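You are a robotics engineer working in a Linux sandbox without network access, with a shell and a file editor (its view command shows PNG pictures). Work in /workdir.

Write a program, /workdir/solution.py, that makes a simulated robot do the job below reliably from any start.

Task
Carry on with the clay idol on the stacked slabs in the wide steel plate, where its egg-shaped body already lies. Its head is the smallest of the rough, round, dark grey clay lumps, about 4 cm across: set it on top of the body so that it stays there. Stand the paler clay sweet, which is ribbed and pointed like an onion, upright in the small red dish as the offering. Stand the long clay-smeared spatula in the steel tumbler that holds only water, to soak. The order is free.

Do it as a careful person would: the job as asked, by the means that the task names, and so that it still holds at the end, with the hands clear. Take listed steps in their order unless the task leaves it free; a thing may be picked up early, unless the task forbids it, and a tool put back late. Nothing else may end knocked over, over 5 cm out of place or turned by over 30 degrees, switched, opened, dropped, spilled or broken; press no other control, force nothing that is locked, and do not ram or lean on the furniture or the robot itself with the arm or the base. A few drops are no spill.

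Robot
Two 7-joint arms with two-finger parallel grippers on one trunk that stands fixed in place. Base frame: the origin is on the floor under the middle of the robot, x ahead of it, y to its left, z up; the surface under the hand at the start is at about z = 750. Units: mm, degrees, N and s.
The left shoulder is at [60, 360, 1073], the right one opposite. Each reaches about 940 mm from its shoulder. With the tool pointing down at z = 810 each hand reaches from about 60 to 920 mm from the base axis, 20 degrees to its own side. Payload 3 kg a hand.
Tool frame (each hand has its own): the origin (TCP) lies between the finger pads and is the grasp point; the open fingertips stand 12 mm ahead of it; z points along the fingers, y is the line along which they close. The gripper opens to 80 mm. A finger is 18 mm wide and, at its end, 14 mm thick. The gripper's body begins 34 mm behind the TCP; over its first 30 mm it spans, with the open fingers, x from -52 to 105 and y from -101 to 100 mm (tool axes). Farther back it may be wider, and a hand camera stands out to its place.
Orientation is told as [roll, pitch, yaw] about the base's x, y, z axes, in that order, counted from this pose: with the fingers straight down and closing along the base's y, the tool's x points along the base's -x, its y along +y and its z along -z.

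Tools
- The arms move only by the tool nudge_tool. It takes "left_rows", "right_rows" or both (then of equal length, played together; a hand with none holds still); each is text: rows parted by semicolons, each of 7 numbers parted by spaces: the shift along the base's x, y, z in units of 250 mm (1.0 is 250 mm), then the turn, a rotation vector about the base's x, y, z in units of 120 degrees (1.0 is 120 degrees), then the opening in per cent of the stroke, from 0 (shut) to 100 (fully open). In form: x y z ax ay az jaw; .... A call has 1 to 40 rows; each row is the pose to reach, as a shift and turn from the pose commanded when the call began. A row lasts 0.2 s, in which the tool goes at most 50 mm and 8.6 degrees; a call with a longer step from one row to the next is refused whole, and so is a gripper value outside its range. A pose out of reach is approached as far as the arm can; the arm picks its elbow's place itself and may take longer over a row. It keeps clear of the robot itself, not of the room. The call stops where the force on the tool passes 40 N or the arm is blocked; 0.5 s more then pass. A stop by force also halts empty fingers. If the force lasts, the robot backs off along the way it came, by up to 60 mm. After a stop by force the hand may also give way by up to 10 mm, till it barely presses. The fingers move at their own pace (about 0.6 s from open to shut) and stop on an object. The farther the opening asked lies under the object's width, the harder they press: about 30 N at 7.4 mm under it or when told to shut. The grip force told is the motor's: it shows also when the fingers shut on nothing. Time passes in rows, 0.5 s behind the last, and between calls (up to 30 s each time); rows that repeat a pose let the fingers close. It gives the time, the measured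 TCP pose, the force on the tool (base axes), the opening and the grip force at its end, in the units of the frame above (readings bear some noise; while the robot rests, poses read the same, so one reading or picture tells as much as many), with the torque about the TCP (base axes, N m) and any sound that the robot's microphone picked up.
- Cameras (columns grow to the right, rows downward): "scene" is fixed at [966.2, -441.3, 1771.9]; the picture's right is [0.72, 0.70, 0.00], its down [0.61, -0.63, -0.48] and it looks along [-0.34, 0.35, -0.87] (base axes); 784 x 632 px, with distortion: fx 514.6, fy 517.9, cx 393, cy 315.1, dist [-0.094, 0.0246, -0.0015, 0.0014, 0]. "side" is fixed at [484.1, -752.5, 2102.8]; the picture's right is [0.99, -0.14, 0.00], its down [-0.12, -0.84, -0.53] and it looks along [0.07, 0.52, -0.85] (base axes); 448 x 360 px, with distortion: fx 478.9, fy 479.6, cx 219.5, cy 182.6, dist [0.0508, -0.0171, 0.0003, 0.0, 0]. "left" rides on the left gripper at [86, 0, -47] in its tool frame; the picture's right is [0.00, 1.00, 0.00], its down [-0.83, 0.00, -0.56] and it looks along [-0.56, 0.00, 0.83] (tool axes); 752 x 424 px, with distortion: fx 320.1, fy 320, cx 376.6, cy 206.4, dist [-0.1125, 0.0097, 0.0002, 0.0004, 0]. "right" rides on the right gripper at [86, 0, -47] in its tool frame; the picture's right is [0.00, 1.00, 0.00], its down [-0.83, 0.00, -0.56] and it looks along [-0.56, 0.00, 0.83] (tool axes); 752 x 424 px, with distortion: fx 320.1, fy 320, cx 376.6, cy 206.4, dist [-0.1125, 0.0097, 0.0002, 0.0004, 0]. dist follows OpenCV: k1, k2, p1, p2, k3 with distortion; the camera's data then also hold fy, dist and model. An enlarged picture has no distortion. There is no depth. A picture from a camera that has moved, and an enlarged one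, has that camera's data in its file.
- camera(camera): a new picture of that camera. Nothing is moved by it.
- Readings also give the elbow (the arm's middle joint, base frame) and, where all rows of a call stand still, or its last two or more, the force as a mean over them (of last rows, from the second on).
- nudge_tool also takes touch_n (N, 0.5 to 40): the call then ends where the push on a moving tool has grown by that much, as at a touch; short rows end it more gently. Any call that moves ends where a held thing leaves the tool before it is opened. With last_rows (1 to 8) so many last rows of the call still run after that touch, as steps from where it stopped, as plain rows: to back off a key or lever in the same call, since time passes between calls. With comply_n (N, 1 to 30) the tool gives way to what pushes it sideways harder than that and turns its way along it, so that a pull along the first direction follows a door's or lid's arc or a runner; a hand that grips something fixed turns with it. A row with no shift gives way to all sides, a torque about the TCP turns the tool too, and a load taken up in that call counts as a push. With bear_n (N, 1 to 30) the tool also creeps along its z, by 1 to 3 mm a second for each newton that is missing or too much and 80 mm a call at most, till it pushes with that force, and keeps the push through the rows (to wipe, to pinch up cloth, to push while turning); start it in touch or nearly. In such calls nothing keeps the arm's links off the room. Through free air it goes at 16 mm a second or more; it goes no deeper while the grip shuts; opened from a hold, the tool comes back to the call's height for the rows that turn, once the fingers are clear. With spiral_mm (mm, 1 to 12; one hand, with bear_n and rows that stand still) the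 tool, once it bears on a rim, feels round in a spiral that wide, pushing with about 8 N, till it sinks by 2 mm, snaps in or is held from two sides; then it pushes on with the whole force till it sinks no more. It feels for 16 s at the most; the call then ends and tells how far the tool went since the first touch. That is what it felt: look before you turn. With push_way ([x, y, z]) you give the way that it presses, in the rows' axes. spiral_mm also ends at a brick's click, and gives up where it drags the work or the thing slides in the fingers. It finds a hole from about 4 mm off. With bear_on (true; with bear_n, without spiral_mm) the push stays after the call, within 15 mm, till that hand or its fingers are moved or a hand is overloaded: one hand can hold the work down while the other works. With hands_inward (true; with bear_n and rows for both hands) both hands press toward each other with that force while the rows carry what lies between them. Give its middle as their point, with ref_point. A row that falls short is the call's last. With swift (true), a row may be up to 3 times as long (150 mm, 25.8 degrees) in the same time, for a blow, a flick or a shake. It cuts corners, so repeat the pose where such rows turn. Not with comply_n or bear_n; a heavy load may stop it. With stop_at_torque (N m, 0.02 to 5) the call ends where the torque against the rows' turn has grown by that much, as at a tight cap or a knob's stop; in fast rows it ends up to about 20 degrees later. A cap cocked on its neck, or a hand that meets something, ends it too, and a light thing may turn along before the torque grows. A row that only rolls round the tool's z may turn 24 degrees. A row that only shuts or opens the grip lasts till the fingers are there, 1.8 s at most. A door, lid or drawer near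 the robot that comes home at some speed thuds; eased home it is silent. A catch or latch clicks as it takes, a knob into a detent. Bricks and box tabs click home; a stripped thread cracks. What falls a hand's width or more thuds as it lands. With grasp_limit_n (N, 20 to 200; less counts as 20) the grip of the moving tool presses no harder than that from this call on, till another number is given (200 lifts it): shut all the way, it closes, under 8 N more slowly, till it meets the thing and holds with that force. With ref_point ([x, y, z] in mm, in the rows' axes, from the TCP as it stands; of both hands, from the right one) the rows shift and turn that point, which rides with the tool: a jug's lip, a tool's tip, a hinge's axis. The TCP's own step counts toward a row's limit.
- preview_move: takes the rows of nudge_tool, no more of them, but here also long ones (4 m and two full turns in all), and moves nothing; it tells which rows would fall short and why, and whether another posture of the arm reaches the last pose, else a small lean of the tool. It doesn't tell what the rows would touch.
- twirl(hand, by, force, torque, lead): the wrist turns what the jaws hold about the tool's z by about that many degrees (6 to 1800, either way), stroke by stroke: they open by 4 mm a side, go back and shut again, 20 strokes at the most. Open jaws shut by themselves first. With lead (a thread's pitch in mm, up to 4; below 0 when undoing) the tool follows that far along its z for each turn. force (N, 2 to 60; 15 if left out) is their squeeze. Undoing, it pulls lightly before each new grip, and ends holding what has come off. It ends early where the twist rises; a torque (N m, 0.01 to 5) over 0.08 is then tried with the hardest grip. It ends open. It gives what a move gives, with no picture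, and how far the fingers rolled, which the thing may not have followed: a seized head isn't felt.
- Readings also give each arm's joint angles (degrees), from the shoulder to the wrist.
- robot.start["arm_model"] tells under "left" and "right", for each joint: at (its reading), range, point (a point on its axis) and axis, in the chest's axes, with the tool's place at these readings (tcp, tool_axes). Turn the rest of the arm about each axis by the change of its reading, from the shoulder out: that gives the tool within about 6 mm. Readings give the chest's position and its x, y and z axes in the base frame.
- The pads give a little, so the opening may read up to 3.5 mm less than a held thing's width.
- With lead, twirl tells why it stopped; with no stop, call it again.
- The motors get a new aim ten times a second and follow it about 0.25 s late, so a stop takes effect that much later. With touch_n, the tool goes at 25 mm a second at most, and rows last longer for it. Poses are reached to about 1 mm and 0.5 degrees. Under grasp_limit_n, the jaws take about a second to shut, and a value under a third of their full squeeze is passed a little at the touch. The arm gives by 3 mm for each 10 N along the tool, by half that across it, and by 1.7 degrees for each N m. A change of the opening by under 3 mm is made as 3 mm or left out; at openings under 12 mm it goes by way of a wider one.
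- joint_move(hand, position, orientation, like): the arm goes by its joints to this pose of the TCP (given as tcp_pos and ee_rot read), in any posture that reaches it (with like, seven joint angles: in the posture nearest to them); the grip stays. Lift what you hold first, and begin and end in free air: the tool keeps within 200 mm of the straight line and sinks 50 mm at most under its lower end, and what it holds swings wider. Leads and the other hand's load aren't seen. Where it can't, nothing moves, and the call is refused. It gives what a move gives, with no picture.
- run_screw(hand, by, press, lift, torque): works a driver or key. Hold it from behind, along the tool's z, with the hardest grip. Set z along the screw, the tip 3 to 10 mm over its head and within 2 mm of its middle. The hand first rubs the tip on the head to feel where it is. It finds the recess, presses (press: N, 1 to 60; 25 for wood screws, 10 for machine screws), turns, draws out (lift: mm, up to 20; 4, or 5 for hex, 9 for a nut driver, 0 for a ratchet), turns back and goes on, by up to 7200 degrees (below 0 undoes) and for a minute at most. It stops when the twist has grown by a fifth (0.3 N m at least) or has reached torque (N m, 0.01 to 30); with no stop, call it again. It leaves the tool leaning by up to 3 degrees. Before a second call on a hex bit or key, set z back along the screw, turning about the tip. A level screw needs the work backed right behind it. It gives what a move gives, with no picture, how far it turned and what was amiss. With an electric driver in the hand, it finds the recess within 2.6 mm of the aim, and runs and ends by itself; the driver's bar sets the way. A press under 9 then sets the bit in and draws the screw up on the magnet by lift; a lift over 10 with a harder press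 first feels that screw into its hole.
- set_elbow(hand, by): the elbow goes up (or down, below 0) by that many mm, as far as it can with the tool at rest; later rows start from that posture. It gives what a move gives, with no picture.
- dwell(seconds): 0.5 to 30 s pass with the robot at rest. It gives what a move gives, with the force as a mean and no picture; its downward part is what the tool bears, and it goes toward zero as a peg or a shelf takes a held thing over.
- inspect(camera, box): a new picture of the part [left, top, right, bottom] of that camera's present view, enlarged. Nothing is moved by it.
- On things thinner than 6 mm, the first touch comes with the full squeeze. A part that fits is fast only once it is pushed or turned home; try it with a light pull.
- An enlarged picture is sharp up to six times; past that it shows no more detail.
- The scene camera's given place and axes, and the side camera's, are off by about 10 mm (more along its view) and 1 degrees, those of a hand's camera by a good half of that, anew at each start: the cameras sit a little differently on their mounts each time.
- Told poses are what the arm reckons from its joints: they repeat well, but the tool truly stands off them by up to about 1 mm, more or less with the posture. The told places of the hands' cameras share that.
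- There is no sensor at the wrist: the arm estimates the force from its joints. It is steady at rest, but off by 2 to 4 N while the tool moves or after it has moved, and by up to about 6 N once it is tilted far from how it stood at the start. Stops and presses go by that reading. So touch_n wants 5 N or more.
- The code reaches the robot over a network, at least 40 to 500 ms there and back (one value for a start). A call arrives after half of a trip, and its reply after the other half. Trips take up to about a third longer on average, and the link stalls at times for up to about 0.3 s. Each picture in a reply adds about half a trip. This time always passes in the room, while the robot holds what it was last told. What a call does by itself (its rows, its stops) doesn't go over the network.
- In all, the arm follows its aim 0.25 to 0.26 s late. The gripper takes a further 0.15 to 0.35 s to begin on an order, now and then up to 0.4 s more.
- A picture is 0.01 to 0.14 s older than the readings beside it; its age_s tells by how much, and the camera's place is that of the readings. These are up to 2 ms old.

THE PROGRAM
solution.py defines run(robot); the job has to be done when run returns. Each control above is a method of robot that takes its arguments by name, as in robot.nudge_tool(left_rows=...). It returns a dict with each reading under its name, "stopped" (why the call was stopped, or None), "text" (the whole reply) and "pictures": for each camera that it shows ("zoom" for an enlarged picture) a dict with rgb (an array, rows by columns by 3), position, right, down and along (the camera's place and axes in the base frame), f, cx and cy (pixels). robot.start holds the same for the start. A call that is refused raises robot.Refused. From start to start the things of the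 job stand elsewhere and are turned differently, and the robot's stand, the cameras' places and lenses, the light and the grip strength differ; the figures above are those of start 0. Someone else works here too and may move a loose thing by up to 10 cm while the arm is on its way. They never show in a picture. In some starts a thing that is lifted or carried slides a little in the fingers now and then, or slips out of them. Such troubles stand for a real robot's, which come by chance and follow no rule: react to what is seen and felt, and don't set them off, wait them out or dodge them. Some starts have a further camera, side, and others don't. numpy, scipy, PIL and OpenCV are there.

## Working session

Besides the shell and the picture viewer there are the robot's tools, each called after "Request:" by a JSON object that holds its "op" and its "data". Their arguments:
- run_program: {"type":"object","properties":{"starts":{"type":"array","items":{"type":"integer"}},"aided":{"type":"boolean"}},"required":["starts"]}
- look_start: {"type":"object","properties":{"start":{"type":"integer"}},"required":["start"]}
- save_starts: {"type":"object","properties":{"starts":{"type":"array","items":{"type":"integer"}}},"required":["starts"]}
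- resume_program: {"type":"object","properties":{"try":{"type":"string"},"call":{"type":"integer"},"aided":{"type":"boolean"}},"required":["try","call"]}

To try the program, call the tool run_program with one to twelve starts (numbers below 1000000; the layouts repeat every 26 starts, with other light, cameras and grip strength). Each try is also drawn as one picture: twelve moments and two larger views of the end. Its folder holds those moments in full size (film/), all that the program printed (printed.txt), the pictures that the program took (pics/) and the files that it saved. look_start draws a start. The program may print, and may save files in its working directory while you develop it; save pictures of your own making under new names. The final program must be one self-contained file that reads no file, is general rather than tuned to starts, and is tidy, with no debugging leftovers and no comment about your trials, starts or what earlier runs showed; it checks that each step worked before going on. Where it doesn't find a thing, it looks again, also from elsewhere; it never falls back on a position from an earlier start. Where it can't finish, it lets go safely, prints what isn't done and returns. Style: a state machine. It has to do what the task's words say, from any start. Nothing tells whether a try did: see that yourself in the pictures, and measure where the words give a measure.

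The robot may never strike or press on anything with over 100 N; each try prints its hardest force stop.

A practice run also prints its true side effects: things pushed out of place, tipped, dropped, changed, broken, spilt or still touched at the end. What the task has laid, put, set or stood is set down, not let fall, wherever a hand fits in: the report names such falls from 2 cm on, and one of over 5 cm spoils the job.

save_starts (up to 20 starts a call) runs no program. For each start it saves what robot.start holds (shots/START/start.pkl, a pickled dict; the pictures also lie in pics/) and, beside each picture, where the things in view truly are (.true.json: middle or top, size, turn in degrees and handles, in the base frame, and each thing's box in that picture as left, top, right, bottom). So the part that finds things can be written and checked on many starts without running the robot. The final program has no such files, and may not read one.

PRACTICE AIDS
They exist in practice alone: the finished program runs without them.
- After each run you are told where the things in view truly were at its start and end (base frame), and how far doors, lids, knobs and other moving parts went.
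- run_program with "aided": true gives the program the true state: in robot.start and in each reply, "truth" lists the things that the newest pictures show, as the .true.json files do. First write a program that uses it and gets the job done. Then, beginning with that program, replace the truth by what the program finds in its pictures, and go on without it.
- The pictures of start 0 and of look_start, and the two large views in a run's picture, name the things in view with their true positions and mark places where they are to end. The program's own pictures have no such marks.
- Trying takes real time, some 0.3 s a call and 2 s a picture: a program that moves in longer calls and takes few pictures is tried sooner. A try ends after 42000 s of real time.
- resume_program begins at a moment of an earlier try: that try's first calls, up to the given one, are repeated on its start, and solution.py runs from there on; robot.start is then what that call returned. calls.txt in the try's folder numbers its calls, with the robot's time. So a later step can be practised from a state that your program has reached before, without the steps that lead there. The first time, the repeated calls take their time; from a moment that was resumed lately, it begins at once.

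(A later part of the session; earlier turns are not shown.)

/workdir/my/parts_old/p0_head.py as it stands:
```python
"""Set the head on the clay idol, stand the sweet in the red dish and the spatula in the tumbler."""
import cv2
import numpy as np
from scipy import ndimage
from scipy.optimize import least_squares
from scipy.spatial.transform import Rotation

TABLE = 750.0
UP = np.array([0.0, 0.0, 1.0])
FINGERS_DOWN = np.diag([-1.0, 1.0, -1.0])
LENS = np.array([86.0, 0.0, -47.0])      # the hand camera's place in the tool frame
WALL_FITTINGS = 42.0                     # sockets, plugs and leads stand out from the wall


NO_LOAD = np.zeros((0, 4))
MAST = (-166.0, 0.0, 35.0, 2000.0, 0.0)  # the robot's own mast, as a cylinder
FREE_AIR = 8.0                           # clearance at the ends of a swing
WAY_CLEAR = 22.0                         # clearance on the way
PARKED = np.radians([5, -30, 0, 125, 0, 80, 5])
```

View /workdir/my/a.png

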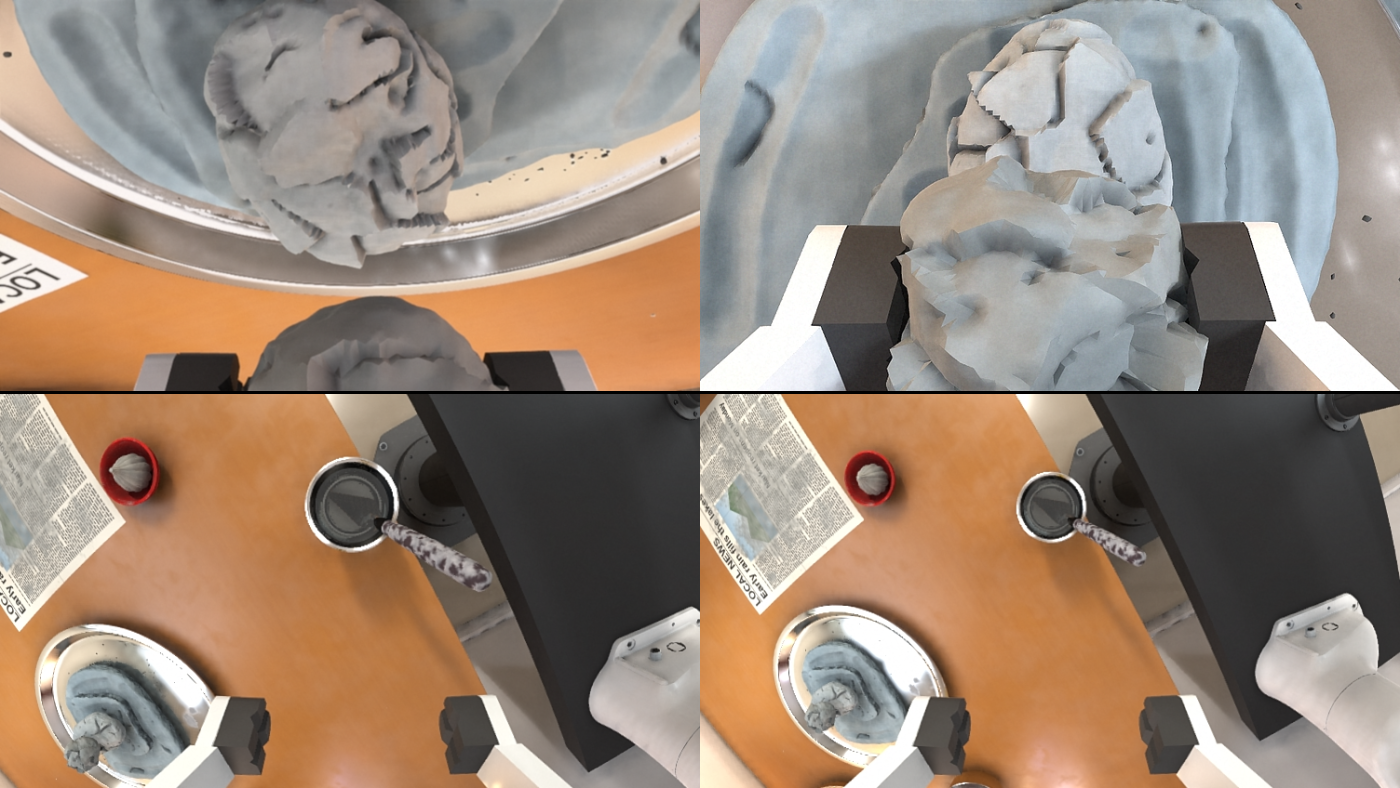

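```bash
cd /workdir; wc -l my/parts/*; cat my/build.sh; cat my/ed.py; cat my/parts/p0_head.py my/parts/p1*.py
```

```text
   42 my/parts/p0_head.py
  246 my/parts/p1_kin.py
  350 my/parts/p2_hand.py
  487 my/parts/p3_sight.py
  249 my/parts/p4_scene.py
  327 my/parts/p5_errands.py
  214 my/parts/p6_job.py
 1915 total
#!/bin/bash
cd /workdir; cat my/parts/p[0-9]_*.py > solution.py; [ "$1" = dev ] && cat my/dev.py >> solution.py; python -m py_compile solution.py && wc -l solution.py
def sub(f,a,b,n=1):
    p='/workdir/my/parts/'+f if f[0]=='p' else '/workdir/my/'+f; s=open(p).read(); assert s.count(a)>=1,(f,a); open(p,'w').write(s.replace(a,b) if n==0 else s.replace(a,b,n))
def span(f,a,z,b):
    p='/workdir/my/parts/'+f if f[0]=='p' else '/workdir/my/'+f; s=open(p).read(); i=s.index(a); j=s.index(z,i) if z else len(s); open(p,'w').write(s[:i]+b+s[j:])
P0,P1,P2,P3,P4,P5,P6='p0_head.py p1_kin.py p2_hand.py p3_sight.py p4_scene.py p5_errands.py p6_job.py'.split()
"""Set the head on the clay idol, stand the sweet in the red dish and the spatula in the tumbler.

A state machine (Job) surveys the table with the hand cameras and then runs three errands, each as
approach, grasp, carry, set down and verify. A step that does not work out leads to a fresh look.
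Lengths are in mm, angles in degrees; joint postures are in radians.
"""
from collections import Counter
from typing import NamedTuple

import cv2
import numpy as np
from scipy import ndimage
from scipy.optimize import minimize
from scipy.sparse.csgraph import dijkstra
from scipy.spatial.transform import Rotation

TABLE = 750.0
UP = np.array([0.0, 0.0, 1.0])
YAWS = range(-180, 180, 15)

FINGERS_DOWN = np.diag([-1.0, 1.0, -1.0])
LENS = np.array([86.0, 0.0, -47.0])      # the hand camera's nominal place in the tool frame
LENS_PITCH = 34.0                        # how far it looks in toward the fingers
PAD_EDGE = np.array([8.75, 0.0, 8.3])    # the far edge of the dark finger pads, as it sees it
PAD_THICKNESS = 9.3
PALM = np.array([-52.0, 0.0, -34.0])      # the gripper body's front edge, opposite the camera
PARKED = np.radians([5, -30, 0, 125, 0, 80, 5])
MAST = (-166.0, 0.0, 35.0, 2000.0, 0.0)  # the robot's own mast, as a cylinder
NO_LOAD = np.zeros((0, 4))

WALL_FITTINGS = 42.0                     # sockets, plugs and leads stand out from the wall
SWING_FLOOR = TABLE + 100                # fast moves stay above all loose things
CARRY_CEILING = TABLE + 230              # a load stays below this where it can
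FREE_AIR = 8.0                           # clearance at the ends of a swing
WAY_CLEAR = 22.0                         # clearance on the way
TOUCH = 8.0                              # N at which a guarded move ends


class Setback(Exception):
    """A step did not work out; the state machine looks again and goes on from there."""


# --------------------------------------------------------------------------- geometry

def unit(v):
    v = np.asarray(v, float)
    return v / np.linalg.norm(v, axis=-1, keepdims=True)


def turn(axis, degrees):
    return Rotation.from_rotvec(unit(axis) * degrees, degrees=True).as_matrix()


def heading(degrees):
    return np.array([np.cos(np.radians(degrees)), np.sin(np.radians(degrees)), 0.0])


def bearing(v):
    return float(np.degrees(np.arctan2(v[1], v[0])))


def tilt(v):
    """Angle between a direction and the vertical."""
    return float(np.degrees(np.arccos(np.clip(unit(v)[2], -1, 1))))


def at(point, z):
    return np.array([point[0], point[1], z], float)


def apart(a, b):
    """Distance as seen from above."""
    return float(np.hypot(a[0] - b[0], a[1] - b[1]))


def ramp(value, zero, one):
    return np.clip((value - zero) / (one - zero), 0, 1)


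def attitude(yaw, lean=0.0):
    """Tool axes for a yaw; a positive lean points the fingers toward the camera's side."""
    return turn(UP, yaw) @ turn([0, 1, 0], lean) @ FINGERS_DOWN


class Pose(NamedTuple):
    place: np.ndarray
    axes: np.ndarray = np.eye(3)

    def apply(self, points):
        return self.place + np.asarray(points, float) @ self.axes.T

    def __matmul__(self, inner):
        return Pose(self.apply(inner.place), self.axes @ inner.axes)

    def inverse(self):
        return Pose(-self.place @ self.axes, self.axes.T)

    def shifted(self, by):
        return Pose(self.place + by, self.axes)

    def yawed(self, by):
        return Pose(self.place, turn(UP, by) @ self.axes)

    def backed(self, by):
        """Drawn back along its own z."""
        return self.shifted(-by * self.axes[:, 2])

    def at_height(self, z):
        return Pose(at(self.place, z), self.axes)


def stack(poses):
    return Pose(np.array([pose.place for pose in poses]), np.array([pose.axes for pose in poses]))


def between(start, end):
    """Stacked poses in small steps along straight lines from stacked starts to stacked ends."""
    twist = Rotation.from_matrix(end.axes @ start.axes.transpose(0, 2, 1)).as_rotvec()
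    shift = end.place - start.place
    steps = int(max(np.linalg.norm(shift, axis=1).max() / 20,
                    np.linalg.norm(twist, axis=1).max() / 0.1)) + 1
    return [Pose(start.place + shift * s, Rotation.from_rotvec(twist * s).as_matrix() @ start.axes)
            for s in np.arange(1, steps + 1) / steps]


# --------------------------------------------------------------------------- arm and room models

def finger_balls(opening):
    """Balls (x, y, z, radius) in the tool frame that cover the fingers."""
    balls = []
    for side in (-1, 1):
        balls += [(x, side * (opening / 2 + 7), z, 7) for x in (-3, 3) for z in (5, -6)]
        balls += [(0, side * (opening / 2 + 15), z, 11) for z in (-19, -31)]
    return np.array(balls, float)


def gripper_balls(outward):
    """The same for the gripper's body, its camera and the flange."""
    balls = [(0, y, -72, 30) for y in np.linspace(-73, 73, 5)]
    balls += [(92, 0, -60, 21), (65, 0, -80, 13), (45, 0, -95, 13),
              (0, 0, -125, 46), (0, 60 * outward, -128, 32)]
    for side in (-1, 1):
        balls += [(13 * side, y, -42, 8) for y in np.linspace(-93, 93, 11)]
        balls += [(-44, 13 * side, z, 8) for z in (-42, -68)]
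        balls += [(97, 11 * side, -44, 10), (104, 11 * side, -60, 10), (75, 11 * side, -58, 10)]
    return np.array(balls, float) + [0, 0, 0, 4]


def fingertip_drop(axes):
    """How far the fingertips hang below the TCP."""
    return 12 * abs(axes[2, 2]) + 9 * abs(axes[2, 0])


def post_gap(centres, radii, post):
    """Distance of balls from an upright cylinder (x, y, radius, top, bottom)."""
    x, y, radius, top, bottom = post
    across = np.hypot(centres[..., 0] - x, centres[..., 1] - y) - radius
    return prism_gap(across, np.maximum(centres[..., 2] - top, bottom - centres[..., 2])) - radii


def prism_gap(across, along):
    outside = np.hypot(np.maximum(across, 0), np.maximum(along, 0))
    return outside + np.minimum(np.maximum(across, along), 0)


class Chain:
    """Kinematics of one arm, for many postures at once."""

    def __init__(self, start, side):
        model = start["arm_model"][side]
        chest = np.array(start["chest position"])
        self.outward = 1 if side == "left" else -1
        self.zero = np.radians(model["at"])
        self.limits = np.radians(model["range"]) + np.radians([5, -5])
        self.limits[3] = np.radians([38, model["range"][3][1] - 2])
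        self.points = np.array(model["point"]) + chest
        self.axes = unit(model["axis"])
        self.tool = Pose(np.array(model["tcp"]) + chest, np.array(model["tool_axes"]).T)
        self.shoulder = self.points[0]
        self.cross = np.array([np.cross(np.eye(3), axis) for axis in self.axes])
        self.link_of, self.link_balls = self._link_balls()

    def _link_balls(self):
        shoulder, upper, elbow, wrist = self.points[[1, 2, 3, 5]]
        fore = self.axes[4] * np.sign(self.axes[4] @ (wrist - elbow))
        inward = -self.outward * self.axes[5] * np.sign(self.axes[5][1])
        balls = [(2, shoulder + (upper - shoulder) * s, 70) for s in (0.5, 0.75)]
        balls += [(3, elbow + self.axes[3] * s, 68) for s in (-55, 0, 55)]
        balls += [(4, wrist - fore * s, 70) for s in (340, 280, 220)]
        balls += [(4, wrist - fore * s + inward * 80, 50) for s in (160, 110, 60)]
        balls += [(4, wrist + inward * 75, 65), (5, wrist, 65)]
        balls += [(5, self.tool.backed(s).place, 58) for s in (170, 210, 250)]
        return np.array([b[0] for b in balls]), np.array([[*b[1], b[2]] for b in balls])

    def links(self, q):
        """Turn and shift of every link from where it stood at the model's readings."""
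        d = (q - self.zero)[:, :, None, None]
        own = np.eye(3) + np.sin(d) * self.cross + (1 - np.cos(d)) * (self.cross @ self.cross)
        move = self.points - np.einsum("nkij,kj->nki", own, self.points)
        for k in range(1, 7):
            move[:, k] = move[:, k - 1] + np.einsum("nij,nj->ni", own[:, k - 1], move[:, k])
            own[:, k] = own[:, k - 1] @ own[:, k]
        return own, move

    def poses(self, q):
        turns, shifts = self.links(q)
        return Pose(turns[:, 6] @ self.tool.place + shifts[:, 6], turns[:, 6] @ self.tool.axes)

    def pose(self, posture):
        return Pose(*(part[0] for part in self.poses(posture[None])))

    def balls(self, q, carried):
        """Centres and radii of the balls on the links, followed by those riding on the tool."""
        turns, shifts = self.links(q)
        arm = np.einsum("nkij,kj->nki", turns[:, self.link_of], self.link_balls[:, :3])
        tool = self.tool.apply(carried[:, :3]) @ turns[:, 6].transpose(0, 2, 1)
        centres = np.concatenate([arm + shifts[:, self.link_of], tool + shifts[:, 6:]], axis=1)
        return centres, np.r_[self.link_balls[:, 3], carried[:, 3]]

    def solve(self, q, goal, steps):
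        """Least joint motion toward the poses, as the arm does it. Tells which were reached."""
        for _ in range(steps):
            turns, shifts = self.links(q)
            tcp = turns[:, 6] @ self.tool.place + shifts[:, 6]
            spin = np.einsum("nkij,kj->nki", turns, self.axes)
            pivots = np.einsum("nkij,kj->nki", turns, self.points) + shifts
            rows = np.concatenate([np.cross(spin, tcp[:, None] - pivots) / 1000, spin], axis=2)
            twist = Rotation.from_matrix(goal.axes @ (turns[:, 6] @ self.tool.axes).transpose(0, 2, 1))
            error = np.concatenate([(goal.place - tcp) / 1000, twist.as_rotvec()], axis=1)
            gram = rows.transpose(0, 2, 1) @ rows + 1e-4 * np.eye(6)
            step = (rows @ np.linalg.solve(gram, error[:, :, None]))[:, :, 0]
            step /= np.maximum(1, np.abs(step).max(axis=1, keepdims=True) / 0.35)
            q = np.clip(q + step, *self.limits.T)
        return q, np.abs(error).max(axis=1) < 5e-4

    def seeds(self, place):
        """Postures with the elbow up, swung to either side, that face the place."""
        facing = -self.outward * bearing(place - self.shoulder)
        return np.radians([[facing - 0.75 * swing, 20, swing, 115, 0, 50, roll]
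                           for swing in (-75, -45, -20, 0, 20, 45, 75) for roll in (-130, 30)])

    def play(self, q):
        """How far each joint is from its nearer limit."""
        return np.minimum(q - self.limits[:, 0], self.limits[:, 1] - q)

    def strain(self, q):
        """A cost for postures near a joint's limit or with a twisted or locked wrist."""
        near = ramp(self.play(q), np.radians(15), 0)
        locked = np.abs(np.sin(q[:, 4])) * np.exp(-(q[:, 5] / 0.45) ** 2)
        return 1.5 * (near ** 2).sum(axis=1) + 0.5 * locked + 0.3 * np.abs(q[:, 4])


class Room:
    """What the arms have to keep clear of: the side wall, known things and unknown clutter."""

    CLUTTER_TOP = TABLE + 75

    def __init__(self):
        self.wall = np.inf
        self.edge = 0.0
        self.posts = {}
        self.clutter = None

    def put(self, name, cylinders):
        """A cylinder is x, y, radius, top and, if it does not stand on the table, bottom."""
        self.posts[name] = [(*cylinder, 0.0)[:5] for cylinder in cylinders]

    def drop(self, name):
        self.posts.pop(name, None)

    def gaps(self, centres, radii, ignore=()):
        """Each ball's distance to the nearest of the known things and the wall."""
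        fittings = 4 + (WALL_FITTINGS - 4) * ramp(centres[..., 2] + radii, TABLE + 170, TABLE + 300)
        gap = self.wall - fittings - centres[..., 1] - radii
        for name, posts in self.posts.items():
            if name not in ignore:
                for post in posts:
                    gap = np.minimum(gap, post_gap(centres, radii, post))
        return gap

    def clutter_gaps(self, centres, radii):
        """The same for whatever else covers the table; its height is only a guess."""
        if self.clutter is None:
            return np.full(centres.shape[:-1], np.inf)
        grid, distance = self.clutter
        return prism_gap(grid.read(distance, centres), centres[..., 2] - self.CLUTTER_TOP) - radii
```

```bash
cd /workdir; cat my/parts/p2*.py
```

```text
# --------------------------------------------------------------------------- motion

class Way(NamedTuple):
    """A pose to swing to, followed by poses that are reached in straight lines."""
    cost: float
    poses: list


def alike(way, other):
    a, b = way.poses[-1], other.poses[-1]
    return np.linalg.norm(a.place - b.place) < 12 and np.abs(a.axes - b.axes).max() < 0.3


class Setting(NamedTuple):
    """What a move is planned with; None stands for how things are now."""
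    opening: float = None
    load: np.ndarray = None
    beside: np.ndarray = None            # the other arm's posture
    ignore: tuple = ()                   # things that the whole hand may come close to
    target: tuple = ()                   # things that only the fingers and the load may come close to
    spare: float = 0.0                   # room (mm) and joint play (degrees) to leave unused


class Hand:
    """One arm with its gripper and camera."""

    def __init__(self, rig, side):
        self.rig, self.side, self.room = rig, side, rig.room
        self.chain = Chain(rig.reply, side)
        self.gripper = gripper_balls(self.chain.outward)
        self.other = None
        self.load = NO_LOAD
        self.opening = min(80.0, self.width)
        self.pose = self.measured()
        self.mount = None                # the camera's shift and roll on its mount

    # readings

    def read(self, name):
        return self.rig.reply[f"{self.side}_{name}"]

    @property
    def posture(self):
        return np.radians(self.read("joint angles"))

    @property
    def width(self):
        return self.read("width")

    @property
    def squeeze(self):
        return self.read("grip_force")

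    def measured(self):
        axes = Rotation.from_euler("xyz", self.read("ee_rot"), degrees=True).as_matrix()
        return Pose(np.array(self.read("tcp_pos"), float), axes @ FINGERS_DOWN)

    # planning

    def carried(self, setting=Setting()):
        """The balls that ride on the tool."""
        opening = self.opening if setting.opening is None else setting.opening
        if len(self.load) and setting.opening is None:
            opening = self.width + 4
        return np.vstack([self.gripper, finger_balls(opening),
                          self.load if setting.load is None else setting.load])

    def body(self, posture=None):
        """Centres and radii of the balls that cover the whole arm."""
        centres, radii = self.chain.balls((self.posture if posture is None else posture)[None],
                                          self.carried())
        return centres[0], radii

    def room_gaps(self, centres, radii, setting):
        """Distances from the things in the room, for balls that end with the carried ones."""
        bulky = len(radii) - len(self.carried(setting)) + len(self.gripper)
        return np.hstack([self.room.gaps(centres[:, :bulky], radii[:bulky], setting.ignore),
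                          self.room.gaps(centres[:, bulky:], radii[bulky:], setting.ignore + setting.target)])

    def clearance(self, q, setting=Setting(), floor=TABLE):
        """For each posture, how far the arm and its load are from touching anything."""
        centres, radii = self.chain.balls(q, self.carried(setting))
        gap = np.minimum(self.room_gaps(centres, radii, setting) - setting.spare,
                         centres[..., 2] - radii - floor)
        gap = np.minimum(gap, post_gap(centres, radii, MAST))
        for hand in (self, self.other):
            column = (*hand.chain.shoulder[:2], 100, hand.chain.shoulder[2] + 70, 0)
            gap[:, 8:] = np.minimum(gap[:, 8:], post_gap(centres[:, 8:], radii[8:], column))
        for centre, radius in zip(*self.other.body(setting.beside)):
            if radius > 20:
                gap = np.minimum(gap, np.linalg.norm(centres - centre, axis=2)
                                 - radii - radius - 35 - setting.spare)
        tool = slice(len(self.chain.link_of), None)
        for k in range(7):
            reach = np.linalg.norm(centres[:, tool] - centres[:, k:k + 1], axis=2)
            gap[:, tool] = np.minimum(gap[:, tool], reach - radii[tool] - radii[k])
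        return gap.min(axis=1)

    def follow(self, q, start, end, setting):
        """Predict straight tool moves: the last postures and the least clearance on the way."""
        least = np.full(len(q), np.inf)
        for step in between(start, end):
            q, reached = self.chain.solve(q, step, 4)
            reached &= self.chain.play(q).min(axis=1) >= np.radians(setting.spare)
            least = np.minimum(least, np.where(reached, self.clearance(q, setting), -np.inf))
        return q, least

    def crowding(self, ways, setting):
        """A cost for ways that end with the tool close to things; infinite where it would touch."""
        carried = self.carried(setting)
        ends = stack([way.poses[-1] for way in ways])
        centres = carried[:, :3] @ ends.axes.transpose(0, 2, 1) + ends.place[:, None]
        gap = self.room_gaps(centres, carried[:, 3], setting).min(axis=1)
        clutter = self.room.clutter_gaps(centres, carried[:, 3]).min(axis=1)
        free = (gap >= 0) & ((centres[..., 2] - carried[:, 3]).min(axis=1) >= TABLE)
        return np.where(free, 3 * ramp(gap, 25, 0) ** 2 + 3 * ramp(clutter, 10, -30), np.inf)

    def rank(self, ways, setting=Setting()):
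        """Yield the ways that are free, the best first, each with the posture for its first pose."""
        if not ways:
            return
        costs = np.array([way.cost for way in ways]) + self.crowding(ways, setting)
        order = np.argsort(costs)[:np.isfinite(costs).sum()]
        for batch in (order[k:k + 40] for k in range(0, len(order), 40)):
            seeds = [np.vstack([self.chain.seeds(ways[k].poses[0].place), self.posture]) for k in batch]
            which = np.repeat(batch, len(seeds[0]))
            first, reached = self.chain.solve(np.vstack(seeds), stack([ways[k].poses[0] for k in which]), 24)
            first, which = first[reached], which[reached]
            free = self.clearance(first, setting._replace(ignore=(), target=())) >= FREE_AIR
            first, which = first[free], which[free]
            if not len(first):
                continue
            q, strain = first, self.chain.strain(first)
            stages = [stack(poses) for poses in zip(*(ways[k].poses for k in which))]
            for start, end in zip(stages, stages[1:]):
                q, gap = self.follow(q, start, end, setting)
                strain = np.where(gap >= 0, np.maximum(strain, self.chain.strain(q)), np.inf)
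            total = costs[which] + strain + 0.15 * np.abs(first - self.posture).sum(axis=1)
            best = np.argsort(total)[:np.isfinite(total).sum()]
            for k in best[np.sort(np.unique(which[best], return_index=True)[1])]:
                yield ways[which[k]], first[k]

    def can_do(self, ways, setting=Setting()):
        return next(self.rank(ways, setting), None) is not None

    def can_glide(self, poses, setting=Setting(), slack=2):
        q = self.posture[None]
        for start, end in zip([self.pose, *poses], poses):
            q, gap = self.follow(q, stack([start]), stack([end]), setting)
            if gap[0] < -slack:
                return False
        return True

    def margins(self, q, careful):
        """Clearances for swings, in columns.

        A load might slip, so it is kept over the table and away from the open tumbler and, when
        careful, also low and off the clutter.
        """
        columns = [self.clearance(q, floor=SWING_FLOOR)]
        if len(self.load):
            tcp = self.chain.poses(q).place
            columns.append(tcp[:, 0] - self.room.edge - 15)
            for x, y, radius, *_ in self.room.posts.get("tumbler", []):
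                columns.append(np.hypot(tcp[:, 0] - x, tcp[:, 1] - y) - radius)
            if careful:
                columns.append(CARRY_CEILING - tcp[:, 2])
                columns.append(self.room.clutter_gaps(tcp * [1, 1, 0], 0) + WAY_CLEAR)
        return np.stack(columns, axis=1)

    def route(self, goal, careful):
        """Postures that lead to the goal through free air by plain joint moves, or None."""
        ends = np.array([self.posture, goal])
        end_margins = self.margins(ends, careful)

        def allowed(q):
            away = np.abs(q[:, None] - ends).max(axis=2, keepdims=True)
            needed = np.minimum((end_margins - 2 + 40 * away).min(axis=1), WAY_CLEAR)
            return (self.margins(q, careful) >= needed).all(axis=1)

        def free(a, b):
            return allowed(np.linspace(a, b, int(np.abs(b - a).max() / 0.03) + 2)).all()

        if free(*ends):
            return [goal]
        line = np.linspace(*ends, 7)
        level = Pose(np.linspace(*self.chain.poses(ends).place, 7), self.chain.poses(line).axes)
        shifts = [(0, 0, z) for z in (30, 70, 130, 220)]
        shifts += [(x, y, 40) for x in (-160, -80, 0, 80, 160) for y in (-80, 0, 80)]
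        near = [self.chain.solve(line, level.shifted(np.array(by)), 12)[0] for by in shifts]
        dice = np.random.default_rng(0)
        far = line[dice.integers(7, size=500)] + dice.normal(0, 0.5, (500, 7))
        nodes = np.clip(np.vstack([*near, far]), *self.chain.limits.T)
        nodes = np.vstack([ends, nodes[allowed(nodes)][:220]])
        costs = np.linalg.norm((nodes[:, None] - nodes) * [1, 1.3, 1, 1, 0.6, 0.6, 0.3], axis=2) + 0.2
        tried = set()
        for _ in range(400):
            previous = dijkstra(costs, indices=0, return_predecessors=True)[1]
            path = [1]
            while path[0] > 0:
                path.insert(0, previous[path[0]])
            if path[0] < 0:
                break
            for a, b in zip(path, path[1:]):
                if (a, b) not in tried and not free(nodes[a], nodes[b]):
                    costs[a, b] = costs[b, a] = np.inf
                    break
                tried.add((a, b))
            else:
                return list(nodes[path[1:]])
        return None

    # moving

    def try_to_go(self, ways, setting=Setting()):
        """Swing to the first pose of the best way that can be reached. Gives that way, or None."""
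        for _, (way, posture) in zip(range(6), self.rank(ways, setting)):
            if self.travel(posture):
                return way
        return None

    def go(self, ways, setting=Setting()):
        """The same with the other arm out of the way; this has to succeed."""
        self.other.park()
        way = self.try_to_go(ways, setting)
        if way is None:
            raise Setback(f"the {self.side} arm finds no free way")
        return way

    def travel(self, goal):
        for _ in range(3):
            path = self.route(goal, careful=True) if len(self.load) else None
            path = path or self.route(goal, careful=False)
            if not path:
                return False
            if all(self.swing(posture) for posture in path):
                return True
        return False

    def swing(self, goal):
        """Go to a posture in a straight line of the joints. Tells whether it got there."""
        start = self.posture
        parts = int(np.abs(goal - start).max() / np.radians(75)) + 1
        for posture in np.linspace(start, goal, parts + 1)[1:]:
            pose = self.chain.pose(posture)
            angles = Rotation.from_matrix(pose.axes @ FINGERS_DOWN).as_euler("xyz", degrees=True)
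            try:
                stopped = self.rig.call("joint_move", hand=self.side, position=pose.place.tolist(),
                                        orientation=angles.tolist(), like=np.degrees(posture).tolist())
            except self.rig.robot.Refused:
                return False
            self.pose = self.measured() if stopped else pose
            if stopped:
                raise Setback(stopped)
            if np.linalg.norm(self.body()[0] - self.body(posture)[0], axis=1).max() > 45:
                return False
        return True

    def glide(self, pose=None, opening=None, pace=25.0, rest=0, **limits):
        """Move the tool in a straight line, by `pace` mm a row. Gives the reason of a stop."""
        pose = self.pose if pose is None else pose
        self.opening = self.opening if opening is None else float(np.clip(opening, 0, 80))
        shift = pose.place - self.pose.place
        twist = Rotation.from_matrix(pose.axes @ self.pose.axes.T).as_rotvec(degrees=True)
        count = min(int(max(np.linalg.norm(shift) / pace, np.linalg.norm(twist) / 6)) + 1, 40 - rest)
        shares = [k / count for k in range(1, count + 1)] + [1.0] * rest
        rows = [(*shift * s / 250, *twist * s / 120, self.opening / 0.8) for s in shares]
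        text = "; ".join(" ".join(f"{value:.5f}" for value in row) for row in rows)
        stopped = self.rig.call("nudge_tool", **{f"{self.side}_rows": text}, **limits)
        if not stopped and np.linalg.norm(self.measured().place - pose.place) > 7:
            stopped = f"the {self.side} arm falls short"
        self.pose = self.measured() if stopped else pose
        return stopped

    def move(self, pose, **options):
        """A straight move that has to reach its end."""
        stopped = self.glide(pose, **options)
        if stopped:
            raise Setback(stopped)

    def creep(self, pose):
        """The same among things: slowly, and only as far as nothing is touched."""
        self.move(pose, pace=5, touch_n=TOUCH)

    def withdraw(self, along):
        """Draw back along the fingers, then rise till the hand is above the loose things."""
        carried = self.carried()
        for distance in (along, along / 2, 0):
            back = self.pose.backed(distance)
            lowest = (back.apply(carried[:, :3])[:, 2] - carried[:, 3]).min()
            poses = [back, back.shifted(max(SWING_FLOOR + FREE_AIR + 4 - lowest, 0) * UP)]
            if not distance or self.can_glide(poses, Setting(ignore=tuple(self.room.posts)), slack=6):
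                for pose in poses:
                    if np.linalg.norm(pose.place - self.pose.place) > 1:
                        self.move(pose, pace=15)
                return

    def park(self):
        """Fold the arm up over its own shoulder, out of the other one's way."""
        if np.abs(self.posture - PARKED).max() < 0.1 or self.travel(PARKED):
            return
        if not (self.other.travel(PARKED) and self.travel(PARKED)):
            raise Setback(f"the {self.side} arm cannot get out of the way")

    # seeing

    def look(self):
        return self.view("camera", self.side)

    def zoom(self, view, point, radius):
        """An enlarged picture of what lies within a radius of the point."""
        half = radius * view.scale(point) * np.array([1.77, 1.0])
        size = np.array(view.rgb.shape[1::-1])
        half *= min(1.0, (size / 2 / half).min())
        middle = np.clip(view.pixels(point), half, size - half)
        box = [int(value) for value in (*middle - half, *middle + half)]
        return self.view("inspect", "zoom", view.table, box=box)

    def view(self, control, key, table=None, **arguments):
        self.rig.call(control, camera=self.side, **arguments)
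        tool = self.measured()
        own = np.vstack([finger_balls(self.width) + [0, 0, 0, 3], self.load + [0, 0, 0, 7]])
        blockers = np.vstack([np.c_[tool.apply(own[:, :3]), own[:, 3]], np.c_[self.other.body()]])
        view = View(self.rig.reply["pictures"][key], tool, self.width, blockers, table)
        if self.mount is not None:
            view.seat(self.mount)
        return view


class Rig:
    """The robot's controls, its latest readings and the room."""

    def __init__(self, robot):
        self.robot = robot
        self.reply = robot.start
        self.room = Room()
        self.left, self.right = Hand(self, "left"), Hand(self, "right")
        self.left.other, self.right.other = self.right, self.left
        self.hands = (self.left, self.right)
        centres, radii = self.left.body()
        self.room.wall = (centres[:, 1] + radii).max() + WALL_FITTINGS + WAY_CLEAR

    def call(self, control, **arguments):
        self.reply = {**self.reply, **getattr(self.robot, control)(**arguments)}
        return self.reply["stopped"]

    def nearest_first(self, point):
        return sorted(self.hands, key=lambda hand: apart(hand.chain.shoulder, point))
```

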